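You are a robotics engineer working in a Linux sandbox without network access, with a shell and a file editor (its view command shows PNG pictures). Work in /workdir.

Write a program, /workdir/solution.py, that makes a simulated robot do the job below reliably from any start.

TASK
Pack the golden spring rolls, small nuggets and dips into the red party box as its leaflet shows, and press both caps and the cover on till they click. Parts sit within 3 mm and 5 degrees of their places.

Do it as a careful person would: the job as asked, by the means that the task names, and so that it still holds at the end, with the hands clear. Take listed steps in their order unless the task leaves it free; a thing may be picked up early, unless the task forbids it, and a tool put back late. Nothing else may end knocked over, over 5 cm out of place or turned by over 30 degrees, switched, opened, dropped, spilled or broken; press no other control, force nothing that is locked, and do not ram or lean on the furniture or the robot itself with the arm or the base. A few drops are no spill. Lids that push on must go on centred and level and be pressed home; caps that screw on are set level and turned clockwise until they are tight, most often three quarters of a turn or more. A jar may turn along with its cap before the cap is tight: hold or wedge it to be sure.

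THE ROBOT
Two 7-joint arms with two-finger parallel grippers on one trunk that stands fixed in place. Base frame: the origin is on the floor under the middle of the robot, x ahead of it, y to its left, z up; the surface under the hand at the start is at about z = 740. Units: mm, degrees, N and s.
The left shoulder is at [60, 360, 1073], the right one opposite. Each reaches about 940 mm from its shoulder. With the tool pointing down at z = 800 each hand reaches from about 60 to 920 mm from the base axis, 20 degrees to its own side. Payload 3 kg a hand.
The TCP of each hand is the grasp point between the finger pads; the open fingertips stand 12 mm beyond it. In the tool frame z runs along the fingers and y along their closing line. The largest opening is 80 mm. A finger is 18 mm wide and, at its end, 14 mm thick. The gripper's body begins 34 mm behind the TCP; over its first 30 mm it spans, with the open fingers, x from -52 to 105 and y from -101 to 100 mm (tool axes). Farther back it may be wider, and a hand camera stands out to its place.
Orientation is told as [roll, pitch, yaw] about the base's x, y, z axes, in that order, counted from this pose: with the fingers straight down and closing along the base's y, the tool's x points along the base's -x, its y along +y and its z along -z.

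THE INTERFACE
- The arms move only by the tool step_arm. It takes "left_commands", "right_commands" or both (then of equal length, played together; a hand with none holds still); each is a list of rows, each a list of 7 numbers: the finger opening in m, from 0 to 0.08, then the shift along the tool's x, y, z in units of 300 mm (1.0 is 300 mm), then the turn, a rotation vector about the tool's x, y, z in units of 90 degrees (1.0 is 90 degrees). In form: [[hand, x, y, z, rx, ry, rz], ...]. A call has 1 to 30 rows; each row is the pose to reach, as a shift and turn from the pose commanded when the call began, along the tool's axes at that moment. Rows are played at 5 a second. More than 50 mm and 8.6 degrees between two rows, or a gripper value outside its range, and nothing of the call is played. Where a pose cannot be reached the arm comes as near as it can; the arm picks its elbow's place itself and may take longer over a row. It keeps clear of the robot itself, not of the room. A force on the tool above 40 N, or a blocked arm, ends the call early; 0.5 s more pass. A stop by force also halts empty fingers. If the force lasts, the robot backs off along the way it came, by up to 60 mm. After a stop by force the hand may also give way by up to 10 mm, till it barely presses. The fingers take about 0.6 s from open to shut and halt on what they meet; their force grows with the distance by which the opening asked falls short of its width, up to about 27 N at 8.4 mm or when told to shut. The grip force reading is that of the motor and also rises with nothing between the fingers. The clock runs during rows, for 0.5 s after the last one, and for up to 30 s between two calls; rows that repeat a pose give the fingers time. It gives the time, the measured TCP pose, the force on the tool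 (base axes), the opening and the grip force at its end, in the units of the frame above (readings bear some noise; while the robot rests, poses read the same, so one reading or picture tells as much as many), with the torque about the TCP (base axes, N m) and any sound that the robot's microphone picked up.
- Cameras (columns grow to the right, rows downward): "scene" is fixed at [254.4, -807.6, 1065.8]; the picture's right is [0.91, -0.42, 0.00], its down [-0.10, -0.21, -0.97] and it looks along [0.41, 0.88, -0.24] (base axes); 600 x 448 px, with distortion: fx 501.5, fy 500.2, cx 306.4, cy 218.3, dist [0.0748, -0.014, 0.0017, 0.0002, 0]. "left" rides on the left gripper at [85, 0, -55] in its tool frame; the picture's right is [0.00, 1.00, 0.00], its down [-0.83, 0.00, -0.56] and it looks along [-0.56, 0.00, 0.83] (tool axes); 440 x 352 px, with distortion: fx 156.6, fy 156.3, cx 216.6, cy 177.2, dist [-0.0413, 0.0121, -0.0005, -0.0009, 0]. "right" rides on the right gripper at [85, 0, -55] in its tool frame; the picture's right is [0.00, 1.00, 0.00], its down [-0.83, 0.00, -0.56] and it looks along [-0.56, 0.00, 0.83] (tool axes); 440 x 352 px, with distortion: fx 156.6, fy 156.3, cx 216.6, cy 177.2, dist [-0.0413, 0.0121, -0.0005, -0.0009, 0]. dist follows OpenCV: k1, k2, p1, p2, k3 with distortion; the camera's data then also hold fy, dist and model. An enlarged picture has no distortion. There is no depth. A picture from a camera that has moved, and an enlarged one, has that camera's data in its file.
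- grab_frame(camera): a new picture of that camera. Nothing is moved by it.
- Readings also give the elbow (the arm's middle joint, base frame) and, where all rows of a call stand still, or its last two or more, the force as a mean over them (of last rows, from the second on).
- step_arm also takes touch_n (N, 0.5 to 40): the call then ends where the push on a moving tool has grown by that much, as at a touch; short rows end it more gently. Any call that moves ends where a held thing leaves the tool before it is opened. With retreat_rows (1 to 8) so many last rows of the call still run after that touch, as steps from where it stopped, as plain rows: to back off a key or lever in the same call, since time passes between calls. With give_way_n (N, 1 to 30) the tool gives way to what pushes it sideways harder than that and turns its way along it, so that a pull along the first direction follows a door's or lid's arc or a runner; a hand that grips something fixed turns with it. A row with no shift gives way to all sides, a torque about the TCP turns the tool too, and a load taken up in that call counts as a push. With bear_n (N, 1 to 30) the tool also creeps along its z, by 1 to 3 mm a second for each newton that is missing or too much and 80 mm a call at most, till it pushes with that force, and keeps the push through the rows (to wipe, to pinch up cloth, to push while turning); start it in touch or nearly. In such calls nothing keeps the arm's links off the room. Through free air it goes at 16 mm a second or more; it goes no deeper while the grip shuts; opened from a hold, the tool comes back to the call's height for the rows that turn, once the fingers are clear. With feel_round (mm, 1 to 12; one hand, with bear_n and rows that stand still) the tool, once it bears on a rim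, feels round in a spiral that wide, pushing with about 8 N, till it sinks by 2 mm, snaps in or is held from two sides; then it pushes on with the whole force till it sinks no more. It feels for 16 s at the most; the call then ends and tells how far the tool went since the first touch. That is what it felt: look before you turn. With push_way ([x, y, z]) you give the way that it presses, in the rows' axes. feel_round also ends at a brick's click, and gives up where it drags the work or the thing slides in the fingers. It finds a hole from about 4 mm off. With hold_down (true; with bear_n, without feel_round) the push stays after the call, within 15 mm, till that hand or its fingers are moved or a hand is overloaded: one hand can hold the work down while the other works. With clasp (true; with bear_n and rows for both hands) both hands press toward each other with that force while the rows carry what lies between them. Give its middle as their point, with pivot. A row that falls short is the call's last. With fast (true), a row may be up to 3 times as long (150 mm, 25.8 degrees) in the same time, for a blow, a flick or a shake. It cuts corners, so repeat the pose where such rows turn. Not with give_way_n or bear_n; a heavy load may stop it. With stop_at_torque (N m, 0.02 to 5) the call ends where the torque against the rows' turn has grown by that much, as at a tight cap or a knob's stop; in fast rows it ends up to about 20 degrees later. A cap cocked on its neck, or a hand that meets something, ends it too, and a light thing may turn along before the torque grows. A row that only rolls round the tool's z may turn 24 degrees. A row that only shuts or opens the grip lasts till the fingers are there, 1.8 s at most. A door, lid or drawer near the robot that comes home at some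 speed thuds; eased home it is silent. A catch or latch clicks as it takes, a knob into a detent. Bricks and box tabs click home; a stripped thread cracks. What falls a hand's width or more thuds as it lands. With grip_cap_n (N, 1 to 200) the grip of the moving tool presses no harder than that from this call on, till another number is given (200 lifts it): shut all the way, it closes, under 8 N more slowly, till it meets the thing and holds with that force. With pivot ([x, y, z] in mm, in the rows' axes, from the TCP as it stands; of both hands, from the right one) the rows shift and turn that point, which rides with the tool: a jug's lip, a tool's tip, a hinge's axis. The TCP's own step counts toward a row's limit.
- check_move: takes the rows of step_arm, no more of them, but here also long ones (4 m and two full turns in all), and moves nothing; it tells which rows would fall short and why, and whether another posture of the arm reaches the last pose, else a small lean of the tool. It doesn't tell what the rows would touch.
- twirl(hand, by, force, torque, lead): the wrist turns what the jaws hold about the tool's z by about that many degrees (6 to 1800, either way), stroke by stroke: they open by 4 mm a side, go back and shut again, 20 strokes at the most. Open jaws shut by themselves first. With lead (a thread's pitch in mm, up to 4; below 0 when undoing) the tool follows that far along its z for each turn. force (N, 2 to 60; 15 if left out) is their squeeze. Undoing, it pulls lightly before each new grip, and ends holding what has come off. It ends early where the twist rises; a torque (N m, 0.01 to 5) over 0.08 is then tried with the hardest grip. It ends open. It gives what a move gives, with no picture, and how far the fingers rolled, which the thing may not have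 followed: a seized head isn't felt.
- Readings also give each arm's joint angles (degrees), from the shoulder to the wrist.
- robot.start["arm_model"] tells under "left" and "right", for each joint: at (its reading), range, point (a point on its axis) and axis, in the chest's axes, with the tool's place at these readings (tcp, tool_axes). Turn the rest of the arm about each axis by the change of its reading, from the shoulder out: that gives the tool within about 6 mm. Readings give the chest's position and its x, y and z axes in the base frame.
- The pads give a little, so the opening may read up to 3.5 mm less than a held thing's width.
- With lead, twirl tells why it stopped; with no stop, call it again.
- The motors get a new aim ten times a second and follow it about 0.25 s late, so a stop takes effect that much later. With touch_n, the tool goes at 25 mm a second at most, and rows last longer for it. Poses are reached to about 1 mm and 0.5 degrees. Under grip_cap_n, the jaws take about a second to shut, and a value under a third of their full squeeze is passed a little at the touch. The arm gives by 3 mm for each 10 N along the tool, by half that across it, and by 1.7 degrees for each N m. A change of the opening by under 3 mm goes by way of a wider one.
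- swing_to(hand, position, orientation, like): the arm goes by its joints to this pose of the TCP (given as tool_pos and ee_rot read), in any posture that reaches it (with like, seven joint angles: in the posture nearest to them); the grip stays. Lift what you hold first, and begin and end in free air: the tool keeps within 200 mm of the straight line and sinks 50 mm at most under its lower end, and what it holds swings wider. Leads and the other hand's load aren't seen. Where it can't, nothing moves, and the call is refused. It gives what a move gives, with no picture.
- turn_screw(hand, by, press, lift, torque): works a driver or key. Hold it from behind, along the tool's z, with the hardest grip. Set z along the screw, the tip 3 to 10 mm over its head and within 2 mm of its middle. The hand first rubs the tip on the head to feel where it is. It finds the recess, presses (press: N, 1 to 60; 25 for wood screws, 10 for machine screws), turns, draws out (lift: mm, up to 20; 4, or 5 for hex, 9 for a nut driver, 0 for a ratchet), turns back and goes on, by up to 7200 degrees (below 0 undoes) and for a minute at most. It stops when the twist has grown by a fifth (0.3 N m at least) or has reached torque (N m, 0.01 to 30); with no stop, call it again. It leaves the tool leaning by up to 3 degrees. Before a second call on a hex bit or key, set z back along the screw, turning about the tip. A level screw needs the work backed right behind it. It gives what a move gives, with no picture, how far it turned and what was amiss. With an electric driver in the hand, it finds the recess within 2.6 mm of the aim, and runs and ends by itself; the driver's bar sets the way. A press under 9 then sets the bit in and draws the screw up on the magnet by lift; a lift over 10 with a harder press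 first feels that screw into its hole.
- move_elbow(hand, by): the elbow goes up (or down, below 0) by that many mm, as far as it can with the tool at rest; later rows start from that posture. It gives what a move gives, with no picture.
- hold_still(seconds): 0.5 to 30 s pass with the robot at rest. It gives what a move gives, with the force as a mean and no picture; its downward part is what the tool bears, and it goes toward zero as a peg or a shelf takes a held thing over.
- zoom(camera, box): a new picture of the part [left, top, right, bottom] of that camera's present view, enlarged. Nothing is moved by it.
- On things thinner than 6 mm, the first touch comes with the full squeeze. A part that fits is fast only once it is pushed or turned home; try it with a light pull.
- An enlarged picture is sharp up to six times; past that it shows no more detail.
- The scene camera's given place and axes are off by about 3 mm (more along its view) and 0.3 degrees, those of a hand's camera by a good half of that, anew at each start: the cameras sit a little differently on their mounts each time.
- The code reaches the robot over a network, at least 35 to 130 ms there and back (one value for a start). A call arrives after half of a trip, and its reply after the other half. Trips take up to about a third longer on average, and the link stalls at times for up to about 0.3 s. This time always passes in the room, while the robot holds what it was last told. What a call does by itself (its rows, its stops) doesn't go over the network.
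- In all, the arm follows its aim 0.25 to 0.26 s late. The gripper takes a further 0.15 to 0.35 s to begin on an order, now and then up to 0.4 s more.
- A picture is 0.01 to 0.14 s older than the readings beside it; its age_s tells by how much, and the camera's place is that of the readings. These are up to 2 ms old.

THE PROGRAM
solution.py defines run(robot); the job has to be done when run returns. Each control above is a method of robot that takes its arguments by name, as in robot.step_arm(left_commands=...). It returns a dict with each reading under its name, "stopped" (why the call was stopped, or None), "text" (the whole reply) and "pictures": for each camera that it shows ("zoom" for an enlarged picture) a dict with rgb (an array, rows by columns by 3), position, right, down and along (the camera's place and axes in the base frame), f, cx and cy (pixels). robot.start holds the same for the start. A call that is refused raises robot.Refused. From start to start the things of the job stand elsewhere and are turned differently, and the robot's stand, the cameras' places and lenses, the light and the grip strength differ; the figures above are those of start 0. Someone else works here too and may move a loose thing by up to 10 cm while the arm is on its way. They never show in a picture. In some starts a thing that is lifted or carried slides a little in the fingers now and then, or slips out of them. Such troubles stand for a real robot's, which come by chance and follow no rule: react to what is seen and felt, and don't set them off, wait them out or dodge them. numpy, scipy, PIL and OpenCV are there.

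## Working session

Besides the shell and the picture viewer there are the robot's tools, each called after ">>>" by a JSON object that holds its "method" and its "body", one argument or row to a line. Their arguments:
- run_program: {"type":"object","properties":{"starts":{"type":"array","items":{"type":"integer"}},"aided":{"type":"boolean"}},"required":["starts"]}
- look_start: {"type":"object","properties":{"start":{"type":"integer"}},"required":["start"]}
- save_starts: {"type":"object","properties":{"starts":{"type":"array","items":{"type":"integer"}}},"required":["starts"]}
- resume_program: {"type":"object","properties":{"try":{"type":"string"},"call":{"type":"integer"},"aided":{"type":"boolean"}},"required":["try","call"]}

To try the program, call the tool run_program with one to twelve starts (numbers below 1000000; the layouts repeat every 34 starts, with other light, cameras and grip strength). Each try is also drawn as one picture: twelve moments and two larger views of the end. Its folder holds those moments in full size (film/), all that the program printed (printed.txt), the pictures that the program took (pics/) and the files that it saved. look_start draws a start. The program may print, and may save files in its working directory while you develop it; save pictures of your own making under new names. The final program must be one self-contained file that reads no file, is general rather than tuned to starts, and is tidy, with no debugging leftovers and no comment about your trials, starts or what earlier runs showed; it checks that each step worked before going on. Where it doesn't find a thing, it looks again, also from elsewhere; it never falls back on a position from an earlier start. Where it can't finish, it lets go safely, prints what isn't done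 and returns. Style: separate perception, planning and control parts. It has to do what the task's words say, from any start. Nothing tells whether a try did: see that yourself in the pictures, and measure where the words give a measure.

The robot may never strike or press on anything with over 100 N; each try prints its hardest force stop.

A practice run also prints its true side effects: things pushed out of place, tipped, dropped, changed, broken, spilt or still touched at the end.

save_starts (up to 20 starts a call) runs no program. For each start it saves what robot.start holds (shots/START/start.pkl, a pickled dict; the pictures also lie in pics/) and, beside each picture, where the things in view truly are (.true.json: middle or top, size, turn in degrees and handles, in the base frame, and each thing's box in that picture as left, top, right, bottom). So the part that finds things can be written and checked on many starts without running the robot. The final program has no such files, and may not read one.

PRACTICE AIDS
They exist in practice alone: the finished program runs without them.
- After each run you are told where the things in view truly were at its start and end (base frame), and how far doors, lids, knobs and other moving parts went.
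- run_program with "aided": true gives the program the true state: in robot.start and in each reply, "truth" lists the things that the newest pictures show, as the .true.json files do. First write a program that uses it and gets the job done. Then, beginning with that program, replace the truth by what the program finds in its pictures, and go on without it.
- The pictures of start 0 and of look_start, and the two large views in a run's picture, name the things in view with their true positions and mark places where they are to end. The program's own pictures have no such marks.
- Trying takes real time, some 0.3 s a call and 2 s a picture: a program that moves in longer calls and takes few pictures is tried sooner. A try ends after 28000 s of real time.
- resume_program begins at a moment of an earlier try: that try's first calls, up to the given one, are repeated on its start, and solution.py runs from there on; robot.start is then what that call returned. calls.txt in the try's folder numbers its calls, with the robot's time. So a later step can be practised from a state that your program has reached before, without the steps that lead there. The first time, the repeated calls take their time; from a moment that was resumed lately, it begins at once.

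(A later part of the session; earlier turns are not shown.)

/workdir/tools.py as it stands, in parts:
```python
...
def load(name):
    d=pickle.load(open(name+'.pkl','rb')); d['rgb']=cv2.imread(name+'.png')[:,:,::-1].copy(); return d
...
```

>>> {"method": "run_program", "body": {
  "starts": [35,36,41,48],
  "aided": true
}}

```text
start 35: the program crashed; ended at 876 s after 560 calls; force stops 0; side effects: none; picture: runs/011_start35/film.png
truly, at the start (base frame, mm): party box middle [608.0, 131.0, 766.0], turned -89.0 degrees; gold divider middle [618.0, 343.0, 768.0], turned -90.0 degrees; gold divider middle [618.0, 313.0, 768.0], turned -90.0 degrees; roll rack middle [775.0, 178.0, 749.0], turned -1.0 degrees; golden spring roll middle [577.0, -112.0, 755.0], turned 2.0 degrees; golden spring roll middle [580.0, -160.0, 755.0], turned -3.0 degrees; golden spring roll middle [576.0, -208.0, 755.0], turned 1.0 degrees; golden spring roll middle [578.0, -256.0, 755.0], turned -4.0 degrees; small nugget middle [675.0, -122.0, 754.0], turned 7.0 degrees; small nugget middle [674.0, -186.0, 754.0], turned -11.0 degrees; small nugget middle [673.0, -250.0, 754.0], turned 3.0 degrees; small nugget middle [743.0, -123.0, 754.0], turned -7.0 degrees; small nugget middle [742.0, -187.0, 754.0], turned 11.0 degrees; small nugget middle [741.0, -251.0, 754.0], turned -4.0 degrees; chili dip cup middle [764.0, 44.0, 756.0], turned -89.0 degrees; mustard dip cup middle [755.0, -29.0, 756.0], turned -90.0 degrees
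truly, at the end (base frame, mm): party box middle [608.0, 130.0, 766.0], turned -89.0 degrees; gold divider middle [607.0, 162.0, 766.0], turned -89.0 degrees; gold divider middle [609.0, 48.0, 766.0], turned -89.0 degrees; roll rack middle [606.0, 223.0, 753.0], turned -89.0 degrees; golden spring roll middle [662.0, 223.0, 763.0], turned -89.0 degrees; golden spring roll middle [587.0, 221.0, 763.0], turned -89.0 degrees; golden spring roll middle [625.0, 222.0, 763.0], turned -89.0 degrees; golden spring roll middle [548.0, 221.0, 763.0], turned -89.0 degrees; small nugget middle [664.0, 132.0, 754.0], turned 0.0 degrees; small nugget middle [609.0, 76.0, 754.0], turned 1.0 degrees; small nugget middle [665.0, 76.0, 754.0], turned 2.0 degrees; small nugget middle [552.0, 75.0, 754.0], turned 1.0 degrees; small nugget middle [607.0, 131.0, 754.0], turned 1.0 degrees; small nugget middle [552.0, 131.0, 754.0], turned 2.0 degrees; chili dip cup middle [566.0, 13.0, 760.0], turned -100.0 degrees; mustard dip cup middle [652.0, 12.0, 760.0], turned -62.0 degrees
Traceback (most recent call last):
  File "solution.py", line 1069, in run
    packer.pack(place)
    ~~~~~~~~~~~^^^^^^^
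  File "solution.py", line 1040, in pack
    piece = self.bring_near(piece)
  File "solution.py", line 1002, in bring_near
    return self.scout.look_closely(piece.part, plan.goal)
           ~~~~~~~~~~~~~~~~~~~~~~~^^^^^^^^^^^^^^^^^^^^^^^
  File "solution.py", line 870, in look_closely
    fit, shape = measure([view], part, sighting.pose)
                 ~~~~~~~^^^^^^^^^^^^^^^^^^^^^^^^^^^^^
  File "solution.py", line 518, in measure
    fits = [(fit_edges(views, shape, guess, sigma, span, tolerance), shape) for shape in shapes or part.shapes]
             ~~~~~~~~~^^^^^^^^^^^^^^^^^^^^^^^^^^^^^^^^^^^^^^^^^^^^^
  File "solution.py", line 314, in fit_edges
    x = scan(views[0], edges_of(apply(inv(start), views[0].eye)), start, span)
  File "solution.py", line 274, in scan
    lever = max(np.linalg.norm(edge.points[:, :2], axis=1).max() for edge in edges)
  File "solution.py", line 274, in <genexpr>
    lever = max(np.linalg.norm(edge.points[:, :2], axis=1).max() for edge in edges)
                ~~~~~~~~~~~~~~~~~~~~~~~~~~~~~~~~~~~~~~~~~~~~~~^^
ValueError: zero-size array to reduction operation maximum which has no identity

start 36: the program ran to its end; ended at 789 s after 482 calls; force stops 0; side effects: none; picture: runs/011_start36/film.png
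truly, at the start (base frame, mm): party box middle [562.0, 119.0, 766.0], turned -88.0 degrees; gold divider middle [577.0, 342.0, 768.0], turned -99.0 degrees; gold divider middle [572.0, 312.0, 768.0], turned -99.0 degrees; roll rack middle [770.0, 204.0, 749.0], turned -1.0 degrees; golden spring roll middle [585.0, -141.0, 755.0], turned 10.0 degrees; golden spring roll middle [594.0, -189.0, 755.0], turned 5.0 degrees; golden spring roll middle [597.0, -237.0, 755.0], turned 9.0 degrees; golden spring roll middle [606.0, -284.0, 755.0], turned 4.0 degrees; small nugget middle [683.0, -137.0, 754.0], turned 15.0 degrees; small nugget middle [691.0, -200.0, 754.0], turned -3.0 degrees; small nugget middle [699.0, -264.0, 754.0], turned 11.0 degrees; small nugget middle [750.0, -128.0, 754.0], turned 1.0 degrees; small nugget middle [759.0, -191.0, 754.0], turned 19.0 degrees; small nugget middle [767.0, -255.0, 754.0], turned 4.0 degrees; chili dip cup middle [706.0, 57.0, 756.0], turned -111.0 degrees; mustard dip cup middle [804.0, 17.0, 756.0], turned -100.0 degrees
truly, at the end (base frame, mm): party box middle [563.0, 117.0, 766.0], turned -88.0 degrees; gold divider middle [561.0, 150.0, 766.0], turned -88.0 degrees; gold divider middle [566.0, 35.0, 766.0], turned -88.0 degrees; roll rack middle [559.0, 210.0, 753.0], turned -88.0 degrees; golden spring roll middle [616.0, 212.0, 763.0], turned -88.0 degrees; golden spring roll middle [541.0, 208.0, 763.0], turned -88.0 degrees; golden spring roll middle [579.0, 211.0, 763.0], turned -88.0 degrees; golden spring roll middle [503.0, 207.0, 763.0], turned -88.0 degrees; small nugget middle [620.0, 121.0, 754.0], turned 1.0 degrees; small nugget middle [563.0, 120.0, 754.0], turned 3.0 degrees; small nugget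 middle [565.0, 62.0, 754.0], turned 3.0 degrees; small nugget middle [508.0, 119.0, 754.0], turned 3.0 degrees; small nugget middle [622.0, 66.0, 754.0], turned 3.0 degrees; small nugget middle [510.0, 60.0, 754.0], turned 4.0 degrees; chili dip cup middle [706.0, 57.0, 756.0], turned -111.0 degrees; mustard dip cup middle [744.0, -123.0, 760.0], turned -97.0 degrees
Not finished: no mustard dip was found

start 41: the program ran to its end; ended at 981 s after 577 calls; force stops 0; side effects: none; picture: runs/011_start41/film.png
truly, at the start (base frame, mm): party box middle [568.0, 115.0, 766.0], turned -74.0 degrees; gold divider middle [618.0, 343.0, 768.0], turned -90.0 degrees; gold divider middle [618.0, 313.0, 768.0], turned -90.0 degrees; roll rack middle [770.0, 185.0, 749.0], turned -2.0 degrees; golden spring roll middle [597.0, -132.0, 755.0], turned 7.0 degrees; golden spring roll middle [603.0, -180.0, 755.0], turned 2.0 degrees; golden spring roll middle [603.0, -228.0, 755.0], turned 6.0 degrees; golden spring roll middle [609.0, -276.0, 755.0], turned 1.0 degrees; small nugget middle [695.0, -134.0, 754.0], turned 12.0 degrees; small nugget middle [699.0, -198.0, 754.0], turned -6.0 degrees; small nugget middle [703.0, -262.0, 754.0], turned 8.0 degrees; small nugget middle [763.0, -129.0, 754.0], turned -2.0 degrees; small nugget middle [767.0, -193.0, 754.0], turned 16.0 degrees; small nugget middle [771.0, -257.0, 754.0], turned 1.0 degrees; chili dip cup middle [750.0, 53.0, 756.0], turned -79.0 degrees; mustard dip cup middle [742.0, -35.0, 756.0], turned -91.0 degrees
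truly, at the end (base frame, mm): party box middle [573.0, 115.0, 766.0], turned -76.0 degrees; gold divider middle [593.0, 35.0, 766.0], turned -76.0 degrees; gold divider middle [565.0, 146.0, 766.0], turned -76.0 degrees; roll rack middle [551.0, 205.0, 753.0], turned -75.0 degrees; golden spring roll middle [607.0, 219.0, 763.0], turned -75.0 degrees; golden spring roll middle [496.0, 191.0, 763.0], turned -75.0 degrees; golden spring roll middle [569.0, 211.0, 763.0], turned -75.0 degrees; golden spring roll middle [532.0, 200.0, 763.0], turned -75.0 degrees; small nugget middle [587.0, 63.0, 754.0], turned 14.0 degrees; small nugget middle [572.0, 117.0, 754.0], turned 14.0 degrees; small nugget middle [642.0, 76.0, 754.0], turned 14.0 degrees; small nugget middle [518.0, 103.0, 754.0], turned 15.0 degrees; small nugget middle [628.0, 132.0, 754.0], turned 15.0 degrees; small nugget middle [531.0, 49.0, 754.0], turned 16.0 degrees; chili dip cup middle [562.0, -10.0, 760.0], turned -91.0 degrees; mustard dip cup middle [644.0, 11.0, 760.0], turned -49.0 degrees
Not finished: no cap was found

start 48: the program ran to its end; ended at 753 s after 486 calls; force stops 0; side effects: none; picture: runs/011_start48/film.png
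truly, at the start (base frame, mm): party box middle [568.0, 89.0, 766.0], turned -83.0 degrees; gold divider middle [631.0, 350.0, 768.0], turned -84.0 degrees; gold divider middle [634.0, 320.0, 768.0], turned -84.0 degrees; roll rack middle [779.0, 181.0, 749.0], turned 2.0 degrees; golden spring roll middle [545.0, -158.0, 755.0], turned 0.0 degrees; golden spring roll middle [545.0, -206.0, 755.0], turned -5.0 degrees; golden spring roll middle [540.0, -254.0, 755.0], turned -1.0 degrees; golden spring roll middle [541.0, -302.0, 755.0], turned -6.0 degrees; small nugget middle [642.0, -170.0, 754.0], turned 5.0 degrees; small nugget middle [639.0, -234.0, 754.0], turned -13.0 degrees; small nugget middle [637.0, -298.0, 754.0], turned 1.0 degrees; small nugget middle [710.0, -173.0, 754.0], turned -9.0 degrees; small nugget middle [707.0, -237.0, 754.0], turned 9.0 degrees; small nugget middle [704.0, -301.0, 754.0], turned -6.0 degrees; chili dip cup middle [800.0, 49.0, 756.0], turned -65.0 degrees; mustard dip cup middle [742.0, -42.0, 756.0], turned -65.0 degrees
truly, at the end (base frame, mm): party box middle [567.0, 87.0, 766.0], turned -83.0 degrees; gold divider middle [577.0, 6.0, 766.0], turned -83.0 degrees; gold divider middle [563.0, 119.0, 766.0], turned -83.0 degrees; roll rack middle [557.0, 180.0, 753.0], turned 97.0 degrees; golden spring roll middle [613.0, 186.0, 763.0], turned -83.0 degrees; golden spring roll middle [501.0, 172.0, 763.0], turned -83.0 degrees; golden spring roll middle [575.0, 180.0, 763.0], turned -83.0 degrees; golden spring roll middle [538.0, 177.0, 763.0], turned -83.0 degrees; small nugget middle [567.0, 88.0, 754.0], turned 6.0 degrees; small nugget middle [516.0, 26.0, 754.0], turned 7.0 degrees; small nugget middle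 [512.0, 82.0, 754.0], turned 7.0 degrees; small nugget middle [624.0, 96.0, 754.0], turned 8.0 degrees; small nugget middle [630.0, 40.0, 754.0], turned 7.0 degrees; chili dip cup middle [800.0, 49.0, 756.0], turned -65.0 degrees; mustard dip cup middle [624.0, -24.0, 760.0], turned -32.0 degrees; dip cup cap middle [916.0, -157.0, 745.0], turned -87.0 degrees
Not finished: the chili dip could not be placed
```

```bash
cd /workdir; grep -v "TOUCH" runs/011_start35/log.txt | cut -c1-150 | sed -n '1,62p'; echo ...; tail -32 runs/011_start35/log.txt | cut -c1-170
```

```text
[18 28] box 0.7419214844703674 [608.3 132.3 740.  -88.7] 1.0
[31 55] mount right 6 [-2.2  0.5  0.3  0.   0.1  0. ] [608.1 131.2 739.9 -88.5] 0.9308445532435741
[44 81] mount left 6 [-1.9  0.7 -0.2  0.1  0.   0. ] [608.1 131.  739.8 -88.7] 0.9089242053789731
[44 81] == divider [84.  0.  4. 90.]
[44 81] sightings divider [(np.float64(0.56), 618.5, 315.5), (np.float64(0.55), 618.5, 345.5), (np.float64(0.48), 833.0, -29.5), (np.float64(0.42), 61
[46 90]   close divider v020 0.93 [618.6 312.9 746.    0. ] 0.78 0 T[-0.6  0.1  0.   0. ] t0
[46 90] plan ('left', array([618.6, 312.9, 787. ,   0. ]), array([610. ,  47. , 785. ,   1.3]))
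[48 93]   over z 745.6 0.27
[48 93]   over v021 [618.5 312.8 746.   -0. ] 0.84 T[-0.5  0.2  0.   0. ] t0 alone 1.00 [-0.  -0.   0.  -0.1]
[51 98]   at grasp [ 1.2 -0.4  0.4 -0.1  0.  -0.1] [ 0.1 -0.1  0. ]
[52 98]   snap open v022 T[-0.5  0.2  0.   0. ] t0 13.7
[53 99]   gap 3.4 [ 0.3 -0.7 -0.8]
[54 99]   snap shut v023 T[-0.5  0.2  0.   0. ] t0 3.4
[57 104]   box v024 [ 0.7 -0.   0.  -0.1] 0.83 [1.  0.7 0.5]
[58 104]   snap held v025 T[ 0.2  0.4 -0.1 -0.1] t0 3.4
[64 114]   down [ 0.2 -1.1  0.1  0.3  0.   0.2] [-0.5  0.2  0.1]
[65 115]   let go 14.4 [-0.2 -0.2  0.3]
[69 120]   box v026 [ 2.8  0.2  0.  -0.1] 0.88 [0.8 0.5 0.3]
[70 120]   CHECK v027 [ 0.7  1.4  0.  -0.4] 0.81 T[ 1.   1.4  0.  -0.1] t0
[70 120] == divider [-32.   0.   4.  90.]
[72 123]   close divider v028 0.95 [618.3 343.2 746.   -0.1] 1.00 0 T[-0.3 -0.2  0.   0.1] t0
[72 123] plan ('left', array([618.3, 343.2, 787. ,  -0.1]), array([607.8, 159.5, 785. ,   1.1]))
[74 126]   over z 745.6 0.26
[74 126]   over v029 [618.4 343.  746.   -0.1] 0.95 T[-0.4 -0.   0.   0.1] t0 alone 1.00 [ 0.6 -0.1  0.   0. ]
[77 131]   at grasp [-0.4  0.4 -0.3  0.   0.   0. ] [ 0.2 -1.1 -0.4]
[78 131]   snap open v030 T[-0.4 -0.   0.   0.1] t0 14.3
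[79 133]   gap 3.3 [-0.2  0.  -0.6]
[80 133]   snap shut v031 T[-0.4 -0.   0.   0.1] t0 3.3
[83 136]   box v032 [-0.2 -0.2  0.  -0.1] 0.96 [1.  0.5 0.4]
[84 136]   snap held v033 T[-1.   0.3  0.   0.3] t0 3.3
[86 143]   down [-0.6  0.8 -0.3  0.2  0.   0.2] [-0.1  0.   0.1]
[87 144]   let go 14.2 [ 0.2 -0.5  0.1]
[91 149]   box v034 [-1.2 -0.3  0.  -0.1] 0.97 [0.8 0.5 0.3]
[92 149]   CHECK v035 [ 0.7 -1.   0.  -0.6] 0.84 T[ 0.7 -0.9  0.   0.1] t0
[92 149] == rack [-92.   0.   4.  90.]
[92 149] sightings rack [(np.float64(0.78), 777.0, 178.5), (np.float64(0.36), 568.5, -156.0), (np.float64(0.3), 852.0, 574.5), (np.float64(0.3), 567.0
[94 157]   close rack v036 0.65 [774.9 178.6 740.   89.4] 0.55 0 T[-0.6 -0.2  0.  -0.4] t0
[94 157] plan ('left', array([774.9, 178.6, 758. ,  89.4]), array([606.4, 220.9, 762. ,   0.9]))
[96 162]   over z 738.2 0.09
[96 162]   over v037 [775.  178.1 740.   89.5] 0.51 T[-0.1 -0.   0.  -0.5] t0 alone 0.61 [-0.3 -0.4  0.   0. ]
[99 168]   at grasp [-0.2  0.8 -1.1 -0.2  0.1 -0.3] [-0.3 -0.2 -0.3]
[100 168]   snap open v038 T[-0.1 -0.   0.  -0.5] t0 65.5
[101 170]   gap 55.8 [-0.7  0.1  0.2]
[102 170]   snap shut v039 T[-1.1  1.   0.   0.5] t0 55.8
[105 175]   box v040 [ 0.3 -0.4  0.  -0.1] 0.80 [1.3 0.8 0.6]
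[106 175]   snap held v041 T[-0.5 -0.1 -0.2 -0.4] t0 55.8
[110 183]   down [-0.8  0.5 -0.4  0.2 -0.2  0.1] [ 0.1 -0.7  0.5]
[111 185]   let go 59.6 [-0.4  0.3 -0.2]
[115 189]   box v042 [-0.6  0.4  0.   0.1] 0.94 [0.9 0.5 0.4]
[116 189]   CHECK v043 [-4.2 -3.7  0.  -0.6] 0.28 T[-0.4  0.8  0.  -0.9] t0
[116 189] == roll [-92.   57.   11.5   0. ]
[116 189] sightings roll [(np.float64(0.9), 578.0, -110.0), (np.float64(0.9), 576.0, -206.0), (np.float64(0.86), 580.0, -254.0), (np.float64(0.85), 57
[119 199]   close roll v044 0.90 [ 577.5 -112.1  744.     1.8] 0.97 0 T[-0.5  0.1 -0.5  0.2] t0
[119 199] plan ('left', array([ 577.5, -112.1,  764. ,    1.8]), array([663.4, 222.1, 771.5, -89.1]))
[122 207]   over z 744.3 0.18
[122 207]   over v045 [ 577.6 -112.1  744.     1.7] 0.84 T[-0.5  0.1 -0.5  0.3] t0 alone 0.77 [ 0.8 -0.1  0.  -0.2]
[127 214]   at grasp [ 0.3 -0.3  0.1  0.2  0.2 -0.2] [0.3 0.6 0. ]
[128 214]   snap open v046 T[-0.5  0.1 -0.5  0.3] t0 33.6
[129 217]   gap 27.6 [ 0.2 -0.1  0.5]
[130 217]   snap shut v047 T[-0.6 -0.9 -0.5  0.3] t0 27.6
[133 222]   box v048 [-0.2 -0.8  0.   0.1] 0.76 [0.8 0.9 0.5]
[134 222]   snap held v049 T[-0.4 -0.3 -0.5 -0.4] t0 27.6
...
[501 780]   CHECK v139 [-0.5  0.4  0.  -0. ] 1.00 T[-0.7  0.2  0.   0. ] t0
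[501 780] == chili dip [ 118.   -42.5    4.  -147. ]
[501 780] sightings chili dip [(np.float64(0.93), 763.5, 45.0), (np.float64(0.54), 543.0, 283.5), (np.float64(0.52), 667.5, 285.0), (np.float64(0.44), 631.5, 283.5)]
[504 790]   close chili dip v140 0.89 [764.1  43.2 740.   -0. ] 1.00 0 T[-0.1  0.8  0.  -0. ] t0
[504 790] plan ('left', array([764.1,  43.2, 776. , -45. ]), array([567.6,  11. , 780. , -56. ]))
[506 793]   over z 740.1 0.23
[506 793]   over v141 [763.9  43.2 740.   -0. ] 0.99 T[ 0.1  0.8  0.  -0. ] t0 alone 0.97 [-0.2  0.1  0.  -0. ]
[510 798]   at grasp [-1.3 -0.8  0.6  0.2  0.2 -0. ] [-0.5 -0.2 -0.8]
[511 798]   snap open v142 T[ 0.5 -0.6  0.  -0. ] t0 61.6
[512 801]   gap 49.8 [-0.2  0.  -0.6]
[513 801]   snap shut v143 T[ 0.5  0.8  0.  -0. ] t0 49.8
[516 805]   box v144 [ 0.7 -0.8  0.  -0. ] 0.42 [2.9 1.9 1.3]
[516 805]   box v144 [ 0.7 -0.7  0.  -0. ] 0.42 [2.9 1.9 1.3]
[518 808]   follow box v145 [607.7 129.9 740.  -89.2] 0.9370629370629371
[519 808]   snap held v146 T[-1.6  0.   0.3 -0. ] t10 49.8
[528 823]   down [ 0.1 -0.4  0.3 -0.1  0.3 -0.1] [-0.3  0.4 -0.2]
[529 825]   let go 53.2 [ 0.  -0.4  0.3]
[533 830]   box v147 [0.5 0.4 0.  0.1] 0.78 [0.9 0.6 0.4]
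[534 830]   CHECK v148 [ 2.3  0.4  0.  -0. ] 1.00 T[ 2.8  0.1  0.  -0. ] t0
[534 830] == cap [118.   42.5  28.  147. ]
[534 830] sightings cap [(np.float64(1.0), 858.0, -246.0), (np.float64(0.99), 904.5, -142.5)]
[537 839]   close cap v149 0.96 [ 857.7 -248.4  740.    -0. ] 1.00 0 T?
[537 839]   bring near right [ 857.7 -248.4  740.  -165. ] [ 740.8 -250.9  744.  -165. ] 4.999999999999992
[540 846]   over z 739.5 0.11
[540 846]   over v150 [ 858.2 -248.4  740.    -0. ] 1.00 T? alone 1.00 [ 0.3 -0.   0.  -0. ]
[545 853]   at grasp [-0.5 -0.2  0.3 -0.1  0.1  0.1] [-0.2  0.2  0.7]
[546 853]   snap open v151 T? 67.9
[547 855]   gap 55.9 [ 0.   0.2 -0.1]
[548 855]   snap shut v152 T? 55.9
[554 864]    ! ['stopped in row 6 (right hand): TOUCH now']
[554 864]   down [ 0.6 -1.6  0.2 -0.1  0.1  0. ] [ 0.6 -0.5  0. ]
[555 866]   let go 58.9 [ 0.3 -0.3 -0.7]
```

```bash
cd /workdir && for s in 35 36 41 48; do echo "#### $s"; grep -E "==|CHECK|LOST|failed|drag|snap held|follow|bring|! " runs/011_start$s/log.txt | grep -v TOUCH | sed -E 's/^\[([0-9]+) [0-9]+\] +/\1 /; s/ +/ /g; s/\[ /[/g' | awk '/==/{printf "\n%s", substr($3,1,3); next} {sub(/snap held v/,"H"); sub(/CHECK v/,"C"); $1=""; printf " |%s", substr($0,1,110)}'; echo; done
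```

```text
#### 35

div | H025 T[0.2 0.4 -0.1 -0.1] t0 3.4 | C027 [0.7 1.4 0. -0.4] 0.81 T[1. 1.4 0. -0.1] t0
div | H033 T[-1. 0.3 0. 0.3] t0 3.3 | C035 [0.7 -1. 0. -0.6] 0.84 T[0.7 -0.9 0. 0.1] t0
rac | H041 T[-0.5 -0.1 -0.2 -0.4] t0 55.8 | C043 [-4.2 -3.7 0. -0.6] 0.28 T[-0.4 0.8 0. -0.9] t0
rol | H049 T[-0.4 -0.3 -0.5 -0.4] t0 27.6 | C051 [-0.5 -0.8 0. -0.9] 0.94 T[-0.5 -1.4 0. -0.7] t0
rol | H057 T[-0.9 0.2 0. 0. ] t1 27.8 | C059 [0. -0.4 0. -0.5] 0.97 T[-0.1 -0.2 0. 0.2] t0
rol | H065 T[-1.4 -0.3 0.4 0. ] t0 28.1 | C067 [-2. 1.6 0. -0.8] 0.95 T[-2.4 1.6 1. -0.8] t8 | drag touch [-0.8 0.1 -0.6 -0.2 0.1 0.2] [0. 0.3 -0.7] | drag end [-0.4 0.2 -0.5 -0. -0.1 -0. ] [0.1 0.5 4.3] | C069 [-0.2 -1.3 0. -0.3] 0.95 T[-0.3 -1.1 0. 0.2] t0
rol | H075 T[0.9 -0.4 0.5 0. ] t0 27.9 | C077 [2. -1. 0. -0.9] 0.97 T[1.9 -1.3 0. -0.8] t0 | drag touch [-0.3 0.4 -0.6 0. 0.2 -0.3] [-0.2 -0.5 0.8] | drag end [-0.4 -0.7 -0.5 -0.1 -0.2 0.1] [-1.3 -0.6 5.8] | C079 [1.9 -0.1 0. -0.6] 0.97 T[1.2 -0.4 0. -0.8] t0 | drag touch [0.6 0.5 -0.6 0.1 0.4 0.4] [0.5 0.4 0.2] | drag end [-0.1 0.7 -0.5 0. 0.1 -0.4] [-2.3 0.5 5.7] | C081 [0.4 0.2 0. 0. ] 0.97 T[-0. -0.5 0. 0.2] t0
nug | H087 T[0.5 0.1 -1.2 -0.8] t0 37.3 | C089 [-0.5 -0.6 0. -0. ] 0.85 T[-0.7 -0.6 -0.5 -0.8] t0
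nug | H095 T[-0.5 -0.4 0.3 0.8] t0 37.4 | C097 [-1.1 -1. 0. -0.1] 0.88 T[-0.5 -0.2 -0.5 1.3] t0
nug | H103 T[0.4 0.3 0.2 0.5] t0 37.3 | C105 [-0.3 -1.3 0. 0.3] 0.84 T[-1. -0.9 -0.5 0.1] t0
nug | H111 T[0.5 -0.1 0.5 0.5] t0 37.4 | C113 [0.2 -2.2 0. 0.2] 0.87 T[0.3 -1.8 -0.5 0. ] t0 | drag touch [-0.1 0.3 -0.4 -0.2 -0.2 0.1] [-0.2 0.1 0.3] | drag end [0.5 0. -0.2 0.1 0.1 0. ] [-0.8 -0.9 3.8] | C115 [0.7 -0.3 0. 0.1] 0.85 T[0.3 0.4 -0.5 -0.1] t0
nug | H121 T[0.4 -0.6 1.3 0.9] t0 37.5 | C123 [0.6 0. 0. 1.3] 0.87 T[0.9 0.2 -0.5 1.1] t0
nug | H129 T[-0.6 -0.5 0.3 0.3] t0 37.4 | C131 [-0.3 -0.3 0. -0.6] 0.88 T[-0.1 0. -0.5 -0.1] t0
mus | H137 T[0.4 -0.1 -0.6 0. ] t0 49.7 | C139 [-0.5 0.4 0. -0. ] 1.00 T[-0.7 0.2 0. 0. ] t0
chi | follow box v145 [607.7 129.9 740. -89.2] 0.9370629370629371 | H146 T[-1.6 0. 0.3 -0. ] t10 49.8 | C148 [2.3 0.4 0. -0. ] 1.00 T[2.8 0.1 0. -0. ] t0
cap | bring near right [857.7 -248.4 740. -165. ] [740.8 -250.9 744. -165. ] 4.999999999999992
#### 36

div | H024 T[-0.4 -0.2 -3.4 -0.3] t0 3.6 | C026 [-0.2 1.7 0. -0.8] 0.65 T[-0.3 1.5 0. -0.1] t0
div | H032 T[-0.9 -0.2 0.1 0.1] t0 3.5 | C034 [-0.3 0.8 0. -0.5] 0.64 T[-0.6 0.4 0. -0.1] t0
rac | H040 T[0.8 -0.2 0.6 -0.3] t0 55.7 | C042 [4.9 -3.5 0. 0. ] 0.34 T[0.4 0.7 0. 0. ] t0
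rol | H048 T[-0.6 0.2 -0.2 0.2] t0 27.9 | C050 [-0.2 -1.8 0. 0. ] 0.89 T[-0.6 -1.4 1. -0.1] t6
rol | follow box v056 [563.3 117.5 740. -87.9] 0.7937062937062938 | H057 T[-2.6 -0.2 -2.6 -0.2] t10 27.7 | C059 [-0.7 0.7 0. 0. ] 0.97 T[-1.1 0.9 0. -0.1] t0
rol | H065 T[-0.2 -0.4 -0.2 -0.4] t0 27.8 | C067 [-0.3 0.7 0. 0.1] 0.96 T[0.1 0.2 1. 0. ] t3
rol | H073 T[0.1 0.5 -0.2 0. ] t1 27.9 | C075 [0.4 -0. 0. -0.3] 0.97 T[0.5 0.4 0. 0. ] t0
nug | H081 T[-0.1 -0.6 0.7 -0.8] t0 37.3 | C083 [0.2 0.2 0. -0.1] 0.88 T[0.6 -0. -0.5 -1.1] t0
nug | H089 T[0.9 0.2 0.8 -0.4] t0 37.5 | C091 [1.8 -1. 0. -0.5] 0.87 T[2.2 -1.3 -0.5 -0.1] t0 | drag touch [0.6 -0.1 -0.1 -0.1 0.1 0.1] [0.1 -0.3 0.1] | drag end [-0.2 -0.6 0.1 0.2 -0. -0.5] [0. 1.2 5.1] | C093 [0.3 0.8 0. 0.6] 0.86 T[0.3 0.7 -0.5 0.9] t0
nug | H099 T[0. 0.1 0.5 0.9] t0 37.8 | C101 [0.5 0.7 0. 0.6] 0.83 T[0.1 1. -0.5 0.9] t0
nug | H107 T[0.7 0.3 -0.6 0.8] t0 37.6 | C109 [-0.1 -1.3 0. 0.7] 0.87 T[-0. -1.1 -0.5 0.8] t0
nug | H115 T[2.1 -0.5 1.1 0.8] t0 37.2 | C117 [1.2 1.2 0. -0.2] 0.85 T[1.6 2. -0.5 0.8] t0
nug | H123 T[1.2 -0.5 -0.6 1.6] t0 37.4 | C125 [0.9 -1.5 0. 1.2] 0.87 T[1.4 -1.8 -0.5 1.8] t0
mus | bring near right [804.4 16.9 740. 30. ] [749.4 -128.2 744. 30. ] 14.999999999999996 | ! ['right hand out of reach, approached as far as the arm can: row 13 (row 13: the arm is stretched; short by | ! ['stopped in row 4 (right hand): the held thing left the tool; the commanded pose is now the measured one'] | pick failed [-0.2 0.7 -25.1 -0.1 -0.3 0.2] [-0.8 -0.6 -0.4]
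#### 41

div | H025 T[0.2 0.7 -0.2 0.3] t0 3.7 | C027 [0.1 1.3 0. -0.3] 0.58 T[0.4 1.9 0. -0.6] t0
div | H053 T[-0.1 -0. -1.3 0.3] t0 3.4 | C055 [0.3 0. 0. -0.3] 0.67 T[0.7 -0.1 0. 0.5] t0
rac | H061 T[-0. -0.3 0.2 -0.4] t0 55.9 | C063 [5.5 -3.9 0. 0.1] 0.35 T[0.8 0.2 0. 0.5] t0
rol | ! ['stopped in row 3 (left hand): the held thing left the tool; the commanded pose is now the measured one'] | H069 T[-0.1 -0.4 0.3 -0.5] t0 27.8 | C071 [-0.4 -3.1 0. 0.3] 0.90 T[-0.4 -3.2 1. 0.5] t10 | drag touch [0.6 0. -2.4 -0.1 0.2 0.2] [-1.6 -0.3 -0.7] | drag end [-0.2 -0.8 -0.6 0. 0.1 -0. ] [-0.7 0.2 3.2] | C073 [0.2 1.4 0. -0.2] 0.95 T[-0.2 1.9 0. 0.6] t0
rol | H079 T[-0.8 -0.2 -1. -0.5] t0 28.2 | C081 [-1.5 0.4 0. 0. ] 0.96 T[-1.7 0.8 0. 0.6] t0
rol | H087 T[0.2 0. 0.9 0.4] t0 27.6 | C089 [-0.2 1.1 0. 0.1] 0.96 T[0. 1.8 0. 0.6] t0
rol | H095 T[0.1 0.2 -0. 0.3] t0 27.7 | C097 [0. 0. 0. 0.4] 0.93 T[-0.3 0.2 0. 0.7] t0
nug | H103 T[0.3 -0.1 -0. 0.7] t0 37.2 | C105 [0.8 0.1 0. 0.5] 0.82 T[1. 0.7 -0.5 0.6] t0
nug | H111 T[-1.3 -0.2 3.7 0.4] t0 37.7 | C113 [-0.3 -0.7 0. -0.2] 0.86 T[-0.3 -0.6 -0.5 -0.5] t0
nug | H119 T[0.1 0.3 -0.3 -3.6] t0 37.0 | C121 [0.6 -0.8 0. -3.7] 0.83 T[0.9 -0.4 -0.5 -4.4] t0 | drag touch [-0.1 -0.3 -0.3 -0.2 0.2 -0.1] [-0.3 -0.8 0.4] | drag end [0.4 0.2 -0.3 0.1 0. 0.6] [0.6 0.8 5.2] | C123 [-0.9 -0.3 0. -0.6] 0.83 T[-0.5 0.1 -0.5 -0.3] t0
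nug | H129 T[0.5 0. -0.3 -0.9] t0 37.1 | C131 [-0.1 0. 0. 0.2] 0.89 T[0.2 -0. -0.5 -0.4] t0
nug | H137 T[0.9 -0.4 -1.1 0.5] t0 37.1 | C139 [-0.5 0.1 0. 5.1] 0.89 T[0.4 0.5 -0.5 5.7] t0 | drag touch [-0.1 0. -0.3 0. 0. 0.2] [-0.2 0.3 0.1] | drag end [0.4 0.2 -0.3 0.1 -0. -0.3] [0.1 0.7 3.7] | C141 [-0.4 -0.5 0. 0.5] 0.88 T[0.2 -0.3 -0.5 0.7] t0
nug | H147 T[0.3 0.2 -0.3 1.6] t0 37.2 | C149 [-0.7 -0.2 0. 1.7] 0.83 T[-0.4 0.1 -0.5 1.6] t0
mus | H155 T[-0.1 -0.3 0.1 0. ] t0 49.7 | C157 [-0.2 -0.2 0. 0. ] 1.00 T[-0.3 -0.5 0. 0. ] t0
chi | follow box v163 [573.2 114.9 740. -75.6] 0.8111888111888111 | H164 T[-3.2 0. 0.8 -0. ] t10 50.0 | C166 [-0.8 0.5 0. -0. ] 1.00 T[-1.5 0.1 0. -0. ] t0
cap
#### 48

div | H025 T[-1. 0.4 -0.3 0. ] t0 3.4 | C027 [0.5 1.4 0. -0.6] 0.60 T[0.5 1.4 0. 0.5] t0
div | H033 T[1. -0. 0.4 -0.3] t0 3.9 | C035 [0.3 0.1 0. -0.4] 0.69 T[0.8 0.2 0. 0.5] t0
rac | H041 T[1.6 -0. -0.7 -0.3] t0 56.0 | C043 [6.1 -3.3 0. -0.5] 0.30 T[0.5 0.5 0. 0.4] t0
rol | H049 T[0.2 0.1 -0.8 0.3] t0 28.0 | C051 [-0.6 -1.1 0. -0. ] 0.90 T[0. -1.2 1. 0.4] t7
rol | H057 T[0.9 -0.4 0.6 0.1] t0 27.6 | C059 [0.7 -0.2 0. -0.2] 0.96 T[0.6 -0.4 1. 0.4] t1
rol | H065 T[0.5 0.2 -0.5 0. ] t0 27.8 | C067 [0.6 0.6 0. 0.1] 0.97 T[0.8 0.5 0. 0.5] t0
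rol | H073 T[-0.2 -0.4 -0.5 0.1] t0 28.1 | C075 [-0.2 -0.2 0. 0.3] 0.97 T[-0.4 0.3 0. 0.5] t0
nug | H081 T[-0.3 0.2 -0.5 1.3] t0 37.3 | C083 [0.6 -0.4 0. 0.8] 0.84 T[1. -0.8 -0.5 1.4] t0
nug | H089 T[0.2 -0.2 -0.5 1.2] t0 37.6 | C091 [0.4 -0.3 0. 0.4] 0.85 T[0.8 -0.9 -0.5 0.3] t0
nug | H097 T[0.5 -0.5 0.6 -0.6] t0 37.5 | C099 [-0. -1.6 0. 0.1] 0.88 T[0. -1. -0.5 -0.6] t0
nug | H105 T[-0.5 -0.2 0.2 1.2] t0 37.6 | C107 [-1.2 -0.5 0. 1.1] 0.88 T[-1.4 0.3 -0.5 1.4] t0
nug | H113 T[1.7 -0.3 0. 0.4] t0 37.4 | C115 [0.7 -0.8 0. 0.1] 0.88 T[1.5 -0.9 -0.5 0.4] t0
nug | H121 T[-0.1 0.7 -0.4 -0.1] t0 37.4 | C123 [-0.8 -1. 0. 0.1] 0.86 T[-0.9 -0.6 -0.5 0.4] t0
mus | H129 T[1.1 -0.2 -0.6 0. ] t0 49.9 | C131 [1.2 -0.3 0. -0. ] 1.00 T[1.5 -0.6 0. 0. ] t0
chi | bring near left [799.3 48.4 740. 135. ] [741.9 -42.3 740. 135. ] 4.999999999999992 | ! ['left hand out of reach, approached as far as the arm can: row 19 (row 19: joint 7 at its end (1 is at the | ! ['left hand out of reach, approached as far as the arm can: row 1 (row 1: joint 7 at its end (1 is at the s | ! ['left hand out of reach, approached as far as the arm can: row 1 (row 1: joint 7 at its end (1 is at the s | ! ['left hand out of reach, approached as far as the arm can: row 1 (row 1: joint 7 at its end (1 is at the s | ! ['left hand out of reach, approached as far as the arm can: row 1 (row 1: joint 7 at its end (1 is at the s | ! ['left hand out of reach, approached as far as the arm can: row 1 (row 1: joint 7 at its end (1 is at the s | ! ['left hand out of reach, approached as far as the arm can: row 2 (row 2: joint 7 at its end (1 is at the s | pick failed [-35.6 0.6 -83.4 -0.9 -0.4 9.6] [0.5 0.2 0.4] | bring near left [799.6 49.1 740. 135. ] [741.9 -42.3 740. 135. ] 4.999999999999992 | ! ['left hand out of reach, approached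 as far as the arm can: row 18 (row 18: joint 7 at its end (1 is at the | ! ['left hand out of reach, approached as far as the arm can: row 1 (row 1: joint 7 at its end (1 is at the s | ! ['left hand out of reach, approached as far as the arm can: row 1 (row 1: joint 7 at its end (1 is at the s | ! ['left hand out of reach, approached as far as the arm can: row 1 (row 1: joint 7 at its end (1 is at the s | ! ['left hand out of reach, approached as far as the arm can: row 1 (row 1: joint 7 at its end (1 is at the s | ! ['left hand out of reach, approached as far as the arm can: row 1 (row 1: joint 7 at its end (1 is at the s | ! ['left hand out of reach, approached as far as the arm can: row 2 (row 2: joint 7 at its end (1 is at the s | pick failed [-1.7 5.8 -76.3 -0.8 -1.4 17.2] [0.4 -0.5 0.1] | bring near left [799.5 48.9 740. 135. ] [741.9 -42.3 740. 135. ] 4.999999999999992 | ! ['left hand out of reach, approached as far as the arm can: row 18 (row 18: joint 7 at its end (1 is at the | ! ['left hand out of reach, approached as far as the arm can: row 1 (row 1: joint 7 at its end (1 is at the s | ! ['left hand out of reach, approached as far as the arm can: row 1 (row 1: joint 7 at its end (1 is at the s | ! ['left hand out of reach, approached as far as the arm can: row 1 (row 1: joint 7 at its end (1 is at the s | ! ['left hand out of reach, approached as far as the arm can: row 1 (row 1: joint 7 at its end (1 is at the s | ! ['left hand out of reach, approached as far as the arm can: row 1 (row 1: joint 7 at its end (1 is at the s | ! ['left hand out of reach, approached as far as the arm can: row 2 (row 2: joint 7 at its end (1 is at the s | pick failed [-2.1 4.2 -77.6 -1.2 -2. 17.3] [0.3 -0.2 -0.2] | bring near left [799.7 48.8 740. 135. ] [741.9 -42.3 740. 135. ]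 4.999999999999992 | ! ['left hand out of reach, approached as far as the arm can: row 18 (row 18: joint 7 at its end (1 is at the | ! ['left hand out of reach, approached as far as the arm can: row 1 (row 1: joint 7 at its end (1 is at the s | ! ['left hand out of reach, approached as far as the arm can: row 1 (row 1: joint 7 at its end (1 is at the s | ! ['left hand out of reach, approached as far as the arm can: row 1 (row 1: joint 7 at its end (1 is at the s | ! ['left hand out of reach, approached as far as the arm can: row 1 (row 1: joint 7 at its end (1 is at the s | ! ['left hand out of reach, approached as far as the arm can: row 1 (row 1: joint 7 at its end (1 is at the s | ! ['left hand out of reach, approached as far as the arm can: row 2 (row 2: joint 7 at its end (1 is at the s | pick failed [-4. 3.3 -77.3 -1.4 -1.3 17. ] [-0.4 -0.2 -0.1]
```

```bash
cd /workdir && grep -A12 "== chili" runs/011_start48/log.txt | cut -c1-420 | head -9; echo; grep -A60 "== mustard" runs/011_start36/log.txt | cut -c1-260 | grep -v "snap\|at grasp\|gap\|over" | head -24; echo; grep -A20 "== cap" runs/011_start41/log.txt | cut -c1-200; echo;  sed -n '/== divider \[-32/,/== rack/p' runs/011_start41/log.txt | cut -c1-250 | head -14; sed -n 1,60p runs/011_start41/log.txt | grep -n "follow\|LOST\|box" | cut -c1-150
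```

```text
[441 679] == chili dip [ 118.   -42.5    4.  -147. ]
[441 679] sightings chili dip [(np.float64(0.95), 799.5, 45.0)]
[443 683]   close chili dip v132 0.90 [799.3  48.4 740.   -0. ] 1.00 0 T[ 0.7  0.6  0.  -0. ] t0
[443 683]   bring near left [799.3  48.4 740.  135. ] [741.9 -42.3 740.  135. ] 4.999999999999992
[445 694]    ! ['left hand out of reach, approached as far as the arm can: row 19 (row 19: joint 7 at its end (1 is at the shoulder); short by 10.0 mm and 2.0 degrees)']
[446 694]   over z 739.6 0.16
[446 694]   over v133 [799.6  48.4 740.   -0. ] 1.00 T[ 0.4  0.6  0.  -0. ] t0 alone 1.00 [ 0.2  0.1  0.  -0. ]
[447 696]    ! ['left hand out of reach, approached as far as the arm can: row 1 (row 1: joint 7 at its end (1 is at the shoulder); short by 36.0 mm and 5.0 degrees)']
[448 697]    ! ['left hand out of reach, approached as far as the arm can: row 1 (row 1: joint 7 at its end (1 is at the shoulder); short by 30.0 mm and 4.0 degrees)']

[401 650] == mustard dip [118.   42.5   4.  147. ]
[401 650] sightings mustard dip [(np.float64(0.98), 808.5, 16.5)]
[403 655]   close mustard dip v126 0.95 [804.4  16.9 740.   -0. ] 1.00 0 T[-0.4  0.1  0.   0. ] t0
[403 655]   bring near right [804.4  16.9 740.   30. ] [ 749.4 -128.2  744.    30. ] 14.999999999999996
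[404 658]    ! ['right hand out of reach, approached as far as the arm can: row 13 (row 13: the arm is stretched; short by 3.0 mm and 7.0 degrees)']
[415 676]    ! ['stopped in row 6 (right hand): TOUCH now']
[415 676]   down [-0.3 -0.8  0.6  0.3  0.1  0.1] [-0.6  0.   0. ]
[416 677]   let go 53.2 [ 0.  -0.7 -0.8]
[421 687]   close mustard dip v130 1.00 [ 748.4 -127.9  744.    -0. ] 0.99 0 T[ 0.6 -0.1  0.   0. ] t0
[421 687] plan ('right', array([ 748.4, -127.9,  780. ,   30. ]), array([610.1,   1.5, 780. ,  59.2]))
[433 702]    ! ['stopped in row 4 (right hand): the held thing left the tool; the commanded pose is now the measured one']
[434 704]   pick failed [ -0.2   0.7 -25.1  -0.1  -0.3   0.2] [-0.8 -0.6 -0.4]
[435 705] sightings mustard dip [(np.float64(0.98), 808.5, 16.5)]
[450 730] sightings mustard dip [(np.float64(0.78), 744.0, -124.5)]
[453 738]   close mustard dip v141 0.99 [ 748.9 -119.7  740.    -0. ] 0.40 0 T[-4.9 -3.3  4.   0. ] t0
[466 760] sightings mustard dip [(np.float64(0.73), 745.5, -120.0)]
[469 768]   close mustard dip v148 0.99 [ 748.7 -120.   740.    -0. ] 0.35 0 T[-4.7 -3.   4.   0. ] t0

[535 903] == cap [118.   42.5  28.  147. ]
[535 903] sightings cap [(np.float64(1.0), 900.0, -247.5), (np.float64(0.99), 906.0, -156.0)]
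[549 930] sightings cap [(np.float64(1.0), 906.0, -156.0), (np.float64(0.99), 900.0, -249.0)]
[563 955] sightings cap [(np.float64(1.0), 898.5, -247.5), (np.float64(0.99), 904.5, -156.0)]

[70 124] == divider [-32.   0.   4.  90.]
[74 132]   close divider v029 0.44 [824.3   7.3 746.   90.2] 0.51 0 T[ 27.5 233.3  -2.  -75.2] t0
[79 144]   close divider v031 0.35 [ 660.4 -226.6  746.    10.7] 0.30 0 T[-19.7 269.   -2.    4.3] t0
[92 165] sightings divider [(np.float64(0.85), 590.0, 33.5), (np.float64(0.66), 618.5, 315.5), (np.float64(0.43), 830.0, 8.0), (np.float64(0.38), 644.0, -196.0), (np.float64(0.37), 830.0, 126.5)]
[94 173]   close divider v038 0.96 [618.2 312.9 746.    0.2] 0.69 0 T[-0.2  0.1  0.  -0.2] t0
[96 177]   close divider v039 0.43 [823.6   5.8 746.  -89.9] 0.49 0 T[ -28.8 -232.5   -2.   -75.1] t0
[102 194]   close divider v041 0.40 [825.1 102.  746.  -89. ] 0.37 0 T[  64.  -235.2   -2.   -76. ] t0
[116 220] sightings divider [(np.float64(0.8), 615.5, 333.5), (np.float64(0.55), 834.5, -23.5), (np.float64(0.52), 617.0, 312.5), (np.float64(0.51), 591.5, 35.0), (np.float64(0.47), 614.0, 296.0), (np.float64(0.42), 590.0, 51.5), (np.float64(0.4), 83
[118 229]   close divider v048 0.95 [618.1 312.8 746.    0.2] 0.97 0 T[-0.1  0.2  0.  -0.2] t0
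[118 229] plan ('left', array([618.1, 312.8, 787. ,   0.2]), array([560. , 143.8, 785. ,  15.6]))
[120 232]   over z 745.7 0.26
[120 232]   over v049 [618.3 312.9 746.    0.3] 0.96 T[-0.3  0.1  0.  -0.3] t0 alone 1.00 [ 0.4  0.2  0.  -0. ]
[125 239]   at grasp [-0.1 -0.4 -1.4  0.1 -0.1  0.2] [ 0.2 -0.4  0.4]
[126 239]   snap open v050 T[-0.3  0.1  0.  -0.3] t0 13.9
1:[18 29] box 0.7640584707260132 [568.6 115.6 740.  -74.4] 0.9545454545454546
15:[60 110]   box v024 [ 0.1 -0.3  0.  -0.1] 0.92 [1.  0.7 0.5]
20:[69 124]   box v026 [ 2.2 -0.1  0.  -0. ] 0.98 [0.8 0.5 0.3]
38:[131 246]   box v052 [ 0.1 -0.1  0.  -0.1] 0.95 [0.9 0.6 0.4]
43:[140 260]   box v054 [-0.1  0.3  0.  -0.1] 0.97 [0.8 0.5 0.3]
55:[154 287]   box v060 [-0.1 -0.2  0.   0. ] 0.78 [1.3 0.7 0.5]
60:[163 301]   box v062 [ 0.2  0.2  0.  -0. ] 0.94 [0.8 0.6 0.4]
```

View /workdir/runs/011_start41/film.png

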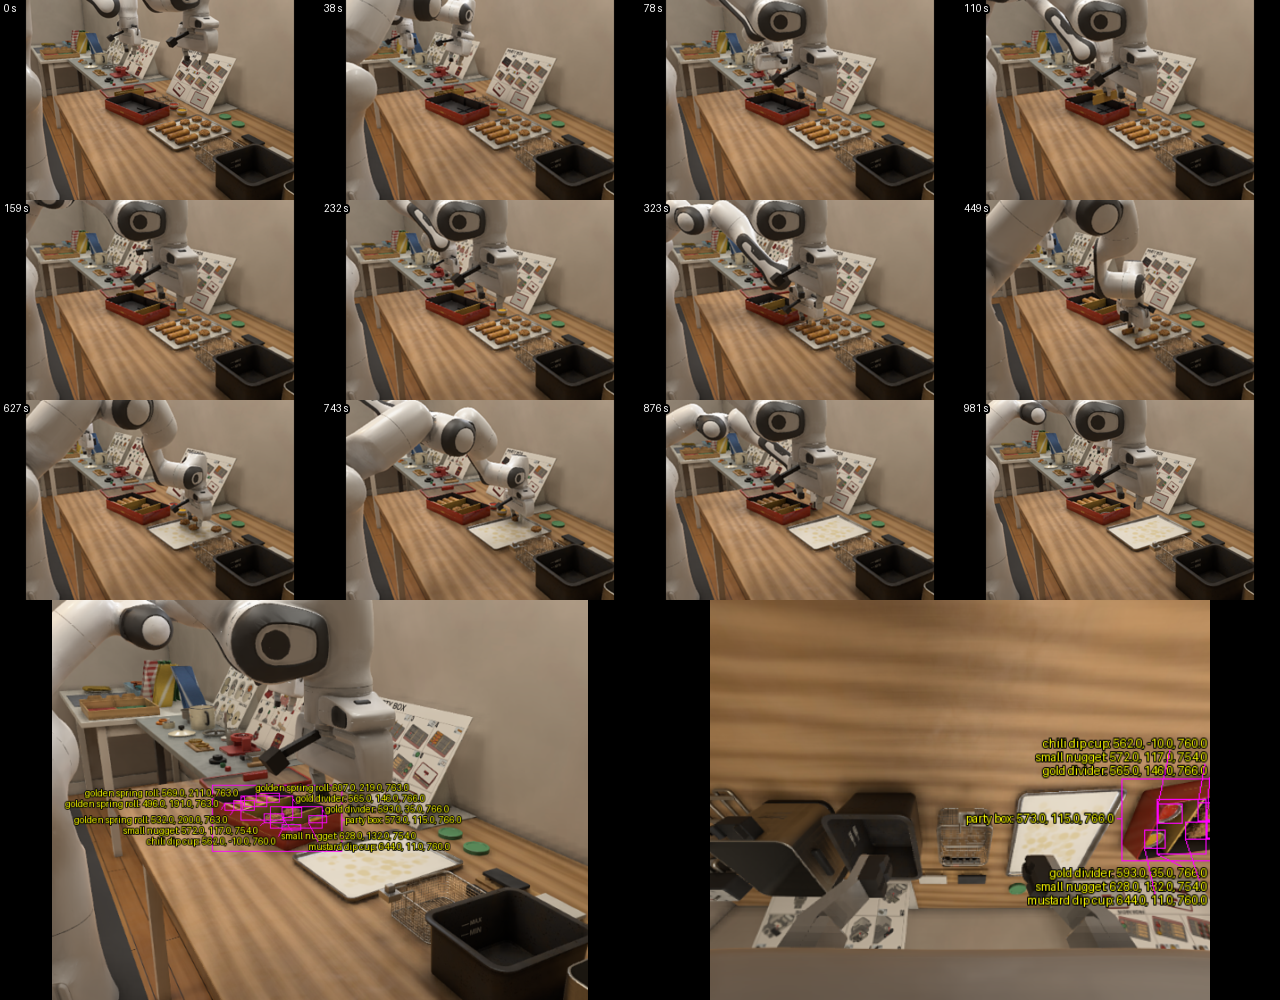

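```bash
cd /workdir && ls start0/pics shots/0 shots/0/pics; python3 -c "
import json
d=json.load(open('shots/0/pics/'+[f for f in __import__('os').listdir('shots/0/pics') if 'left' in f and 'true' in f][0]))
print(type(d), d.keys() if isinstance(d,dict) else len(d)); print(json.dumps(d)[:700])"; cat leaf.py; ls viz
```

```text
shots/0:
pics
start.pkl

shots/0/pics:
000_left.json
000_left.png
000_left.true.json
000_right.json
000_right.png
000_right.true.json
000_scene.json
000_scene.png
000_scene.true.json

start0/pics:
000_left.json
000_left.png
000_right.json
000_right.png
000_scene.json
000_scene.png
<class 'dict'> dict_keys(['time_s', 'things'])
{"time_s": 0.0, "things": [{"name": "party box", "centre": [557.0, 101.0, 766.0], "size": [306.0, 176.0, 52.0], "yaw": -81.0, "tilt": 0, "foot_top_z": [740.0, 792.0], "box": [55, -5, 291, 152]}, {"name": "gold divider", "centre": [552.0, 340.0, 768.0], "size": [4.0, 169.0, 44.0], "yaw": -102.0, "tilt": 0, "foot_top_z": [746.0, 790.0], "box": [297, 5, 381, 135]}, {"name": "gold divider", "centre": [546.0, 310.0, 768.0], "size": [4.0, 169.0, 44.0], "yaw": -102.0, "tilt": 0, "foot_top_z": [746.0, 790.0], "box": [283, -1, 359, 132]}, {"name": "roll rack", "centre": [751.0, 271.0, 749.0], "size": [109.0, 156.0, 18.0], "yaw": 3.0, "tilt": 0, "foot_top_z": [740.0, 758.0], "box": [233, 152, 301, 193
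from tools import *
c=np.array([932.951,132.18,881.317]); eu=np.array([0,-1.,0]); ev=np.array([.5,0,.866])
B=[fix(load('runs/005_start0/lz%d'%k),X0L) for k in range(8)]
def panel(k,u0,v0,s=9):
    return plane(B[k],c,eu,ev,(u0-48,u0+48),(v0-33,v0+33),s)
if __name__=='__main__':
    ims=[panel(2,-26,-26),panel(6,-26,58),panel(3,-118,-26),panel(5,68,58)]
    wr('viz/a.png',np.vstack([np.hstack(ims[:2]),np.hstack(ims[2:])]))
a.png
b.png
m.png
m2.png
```

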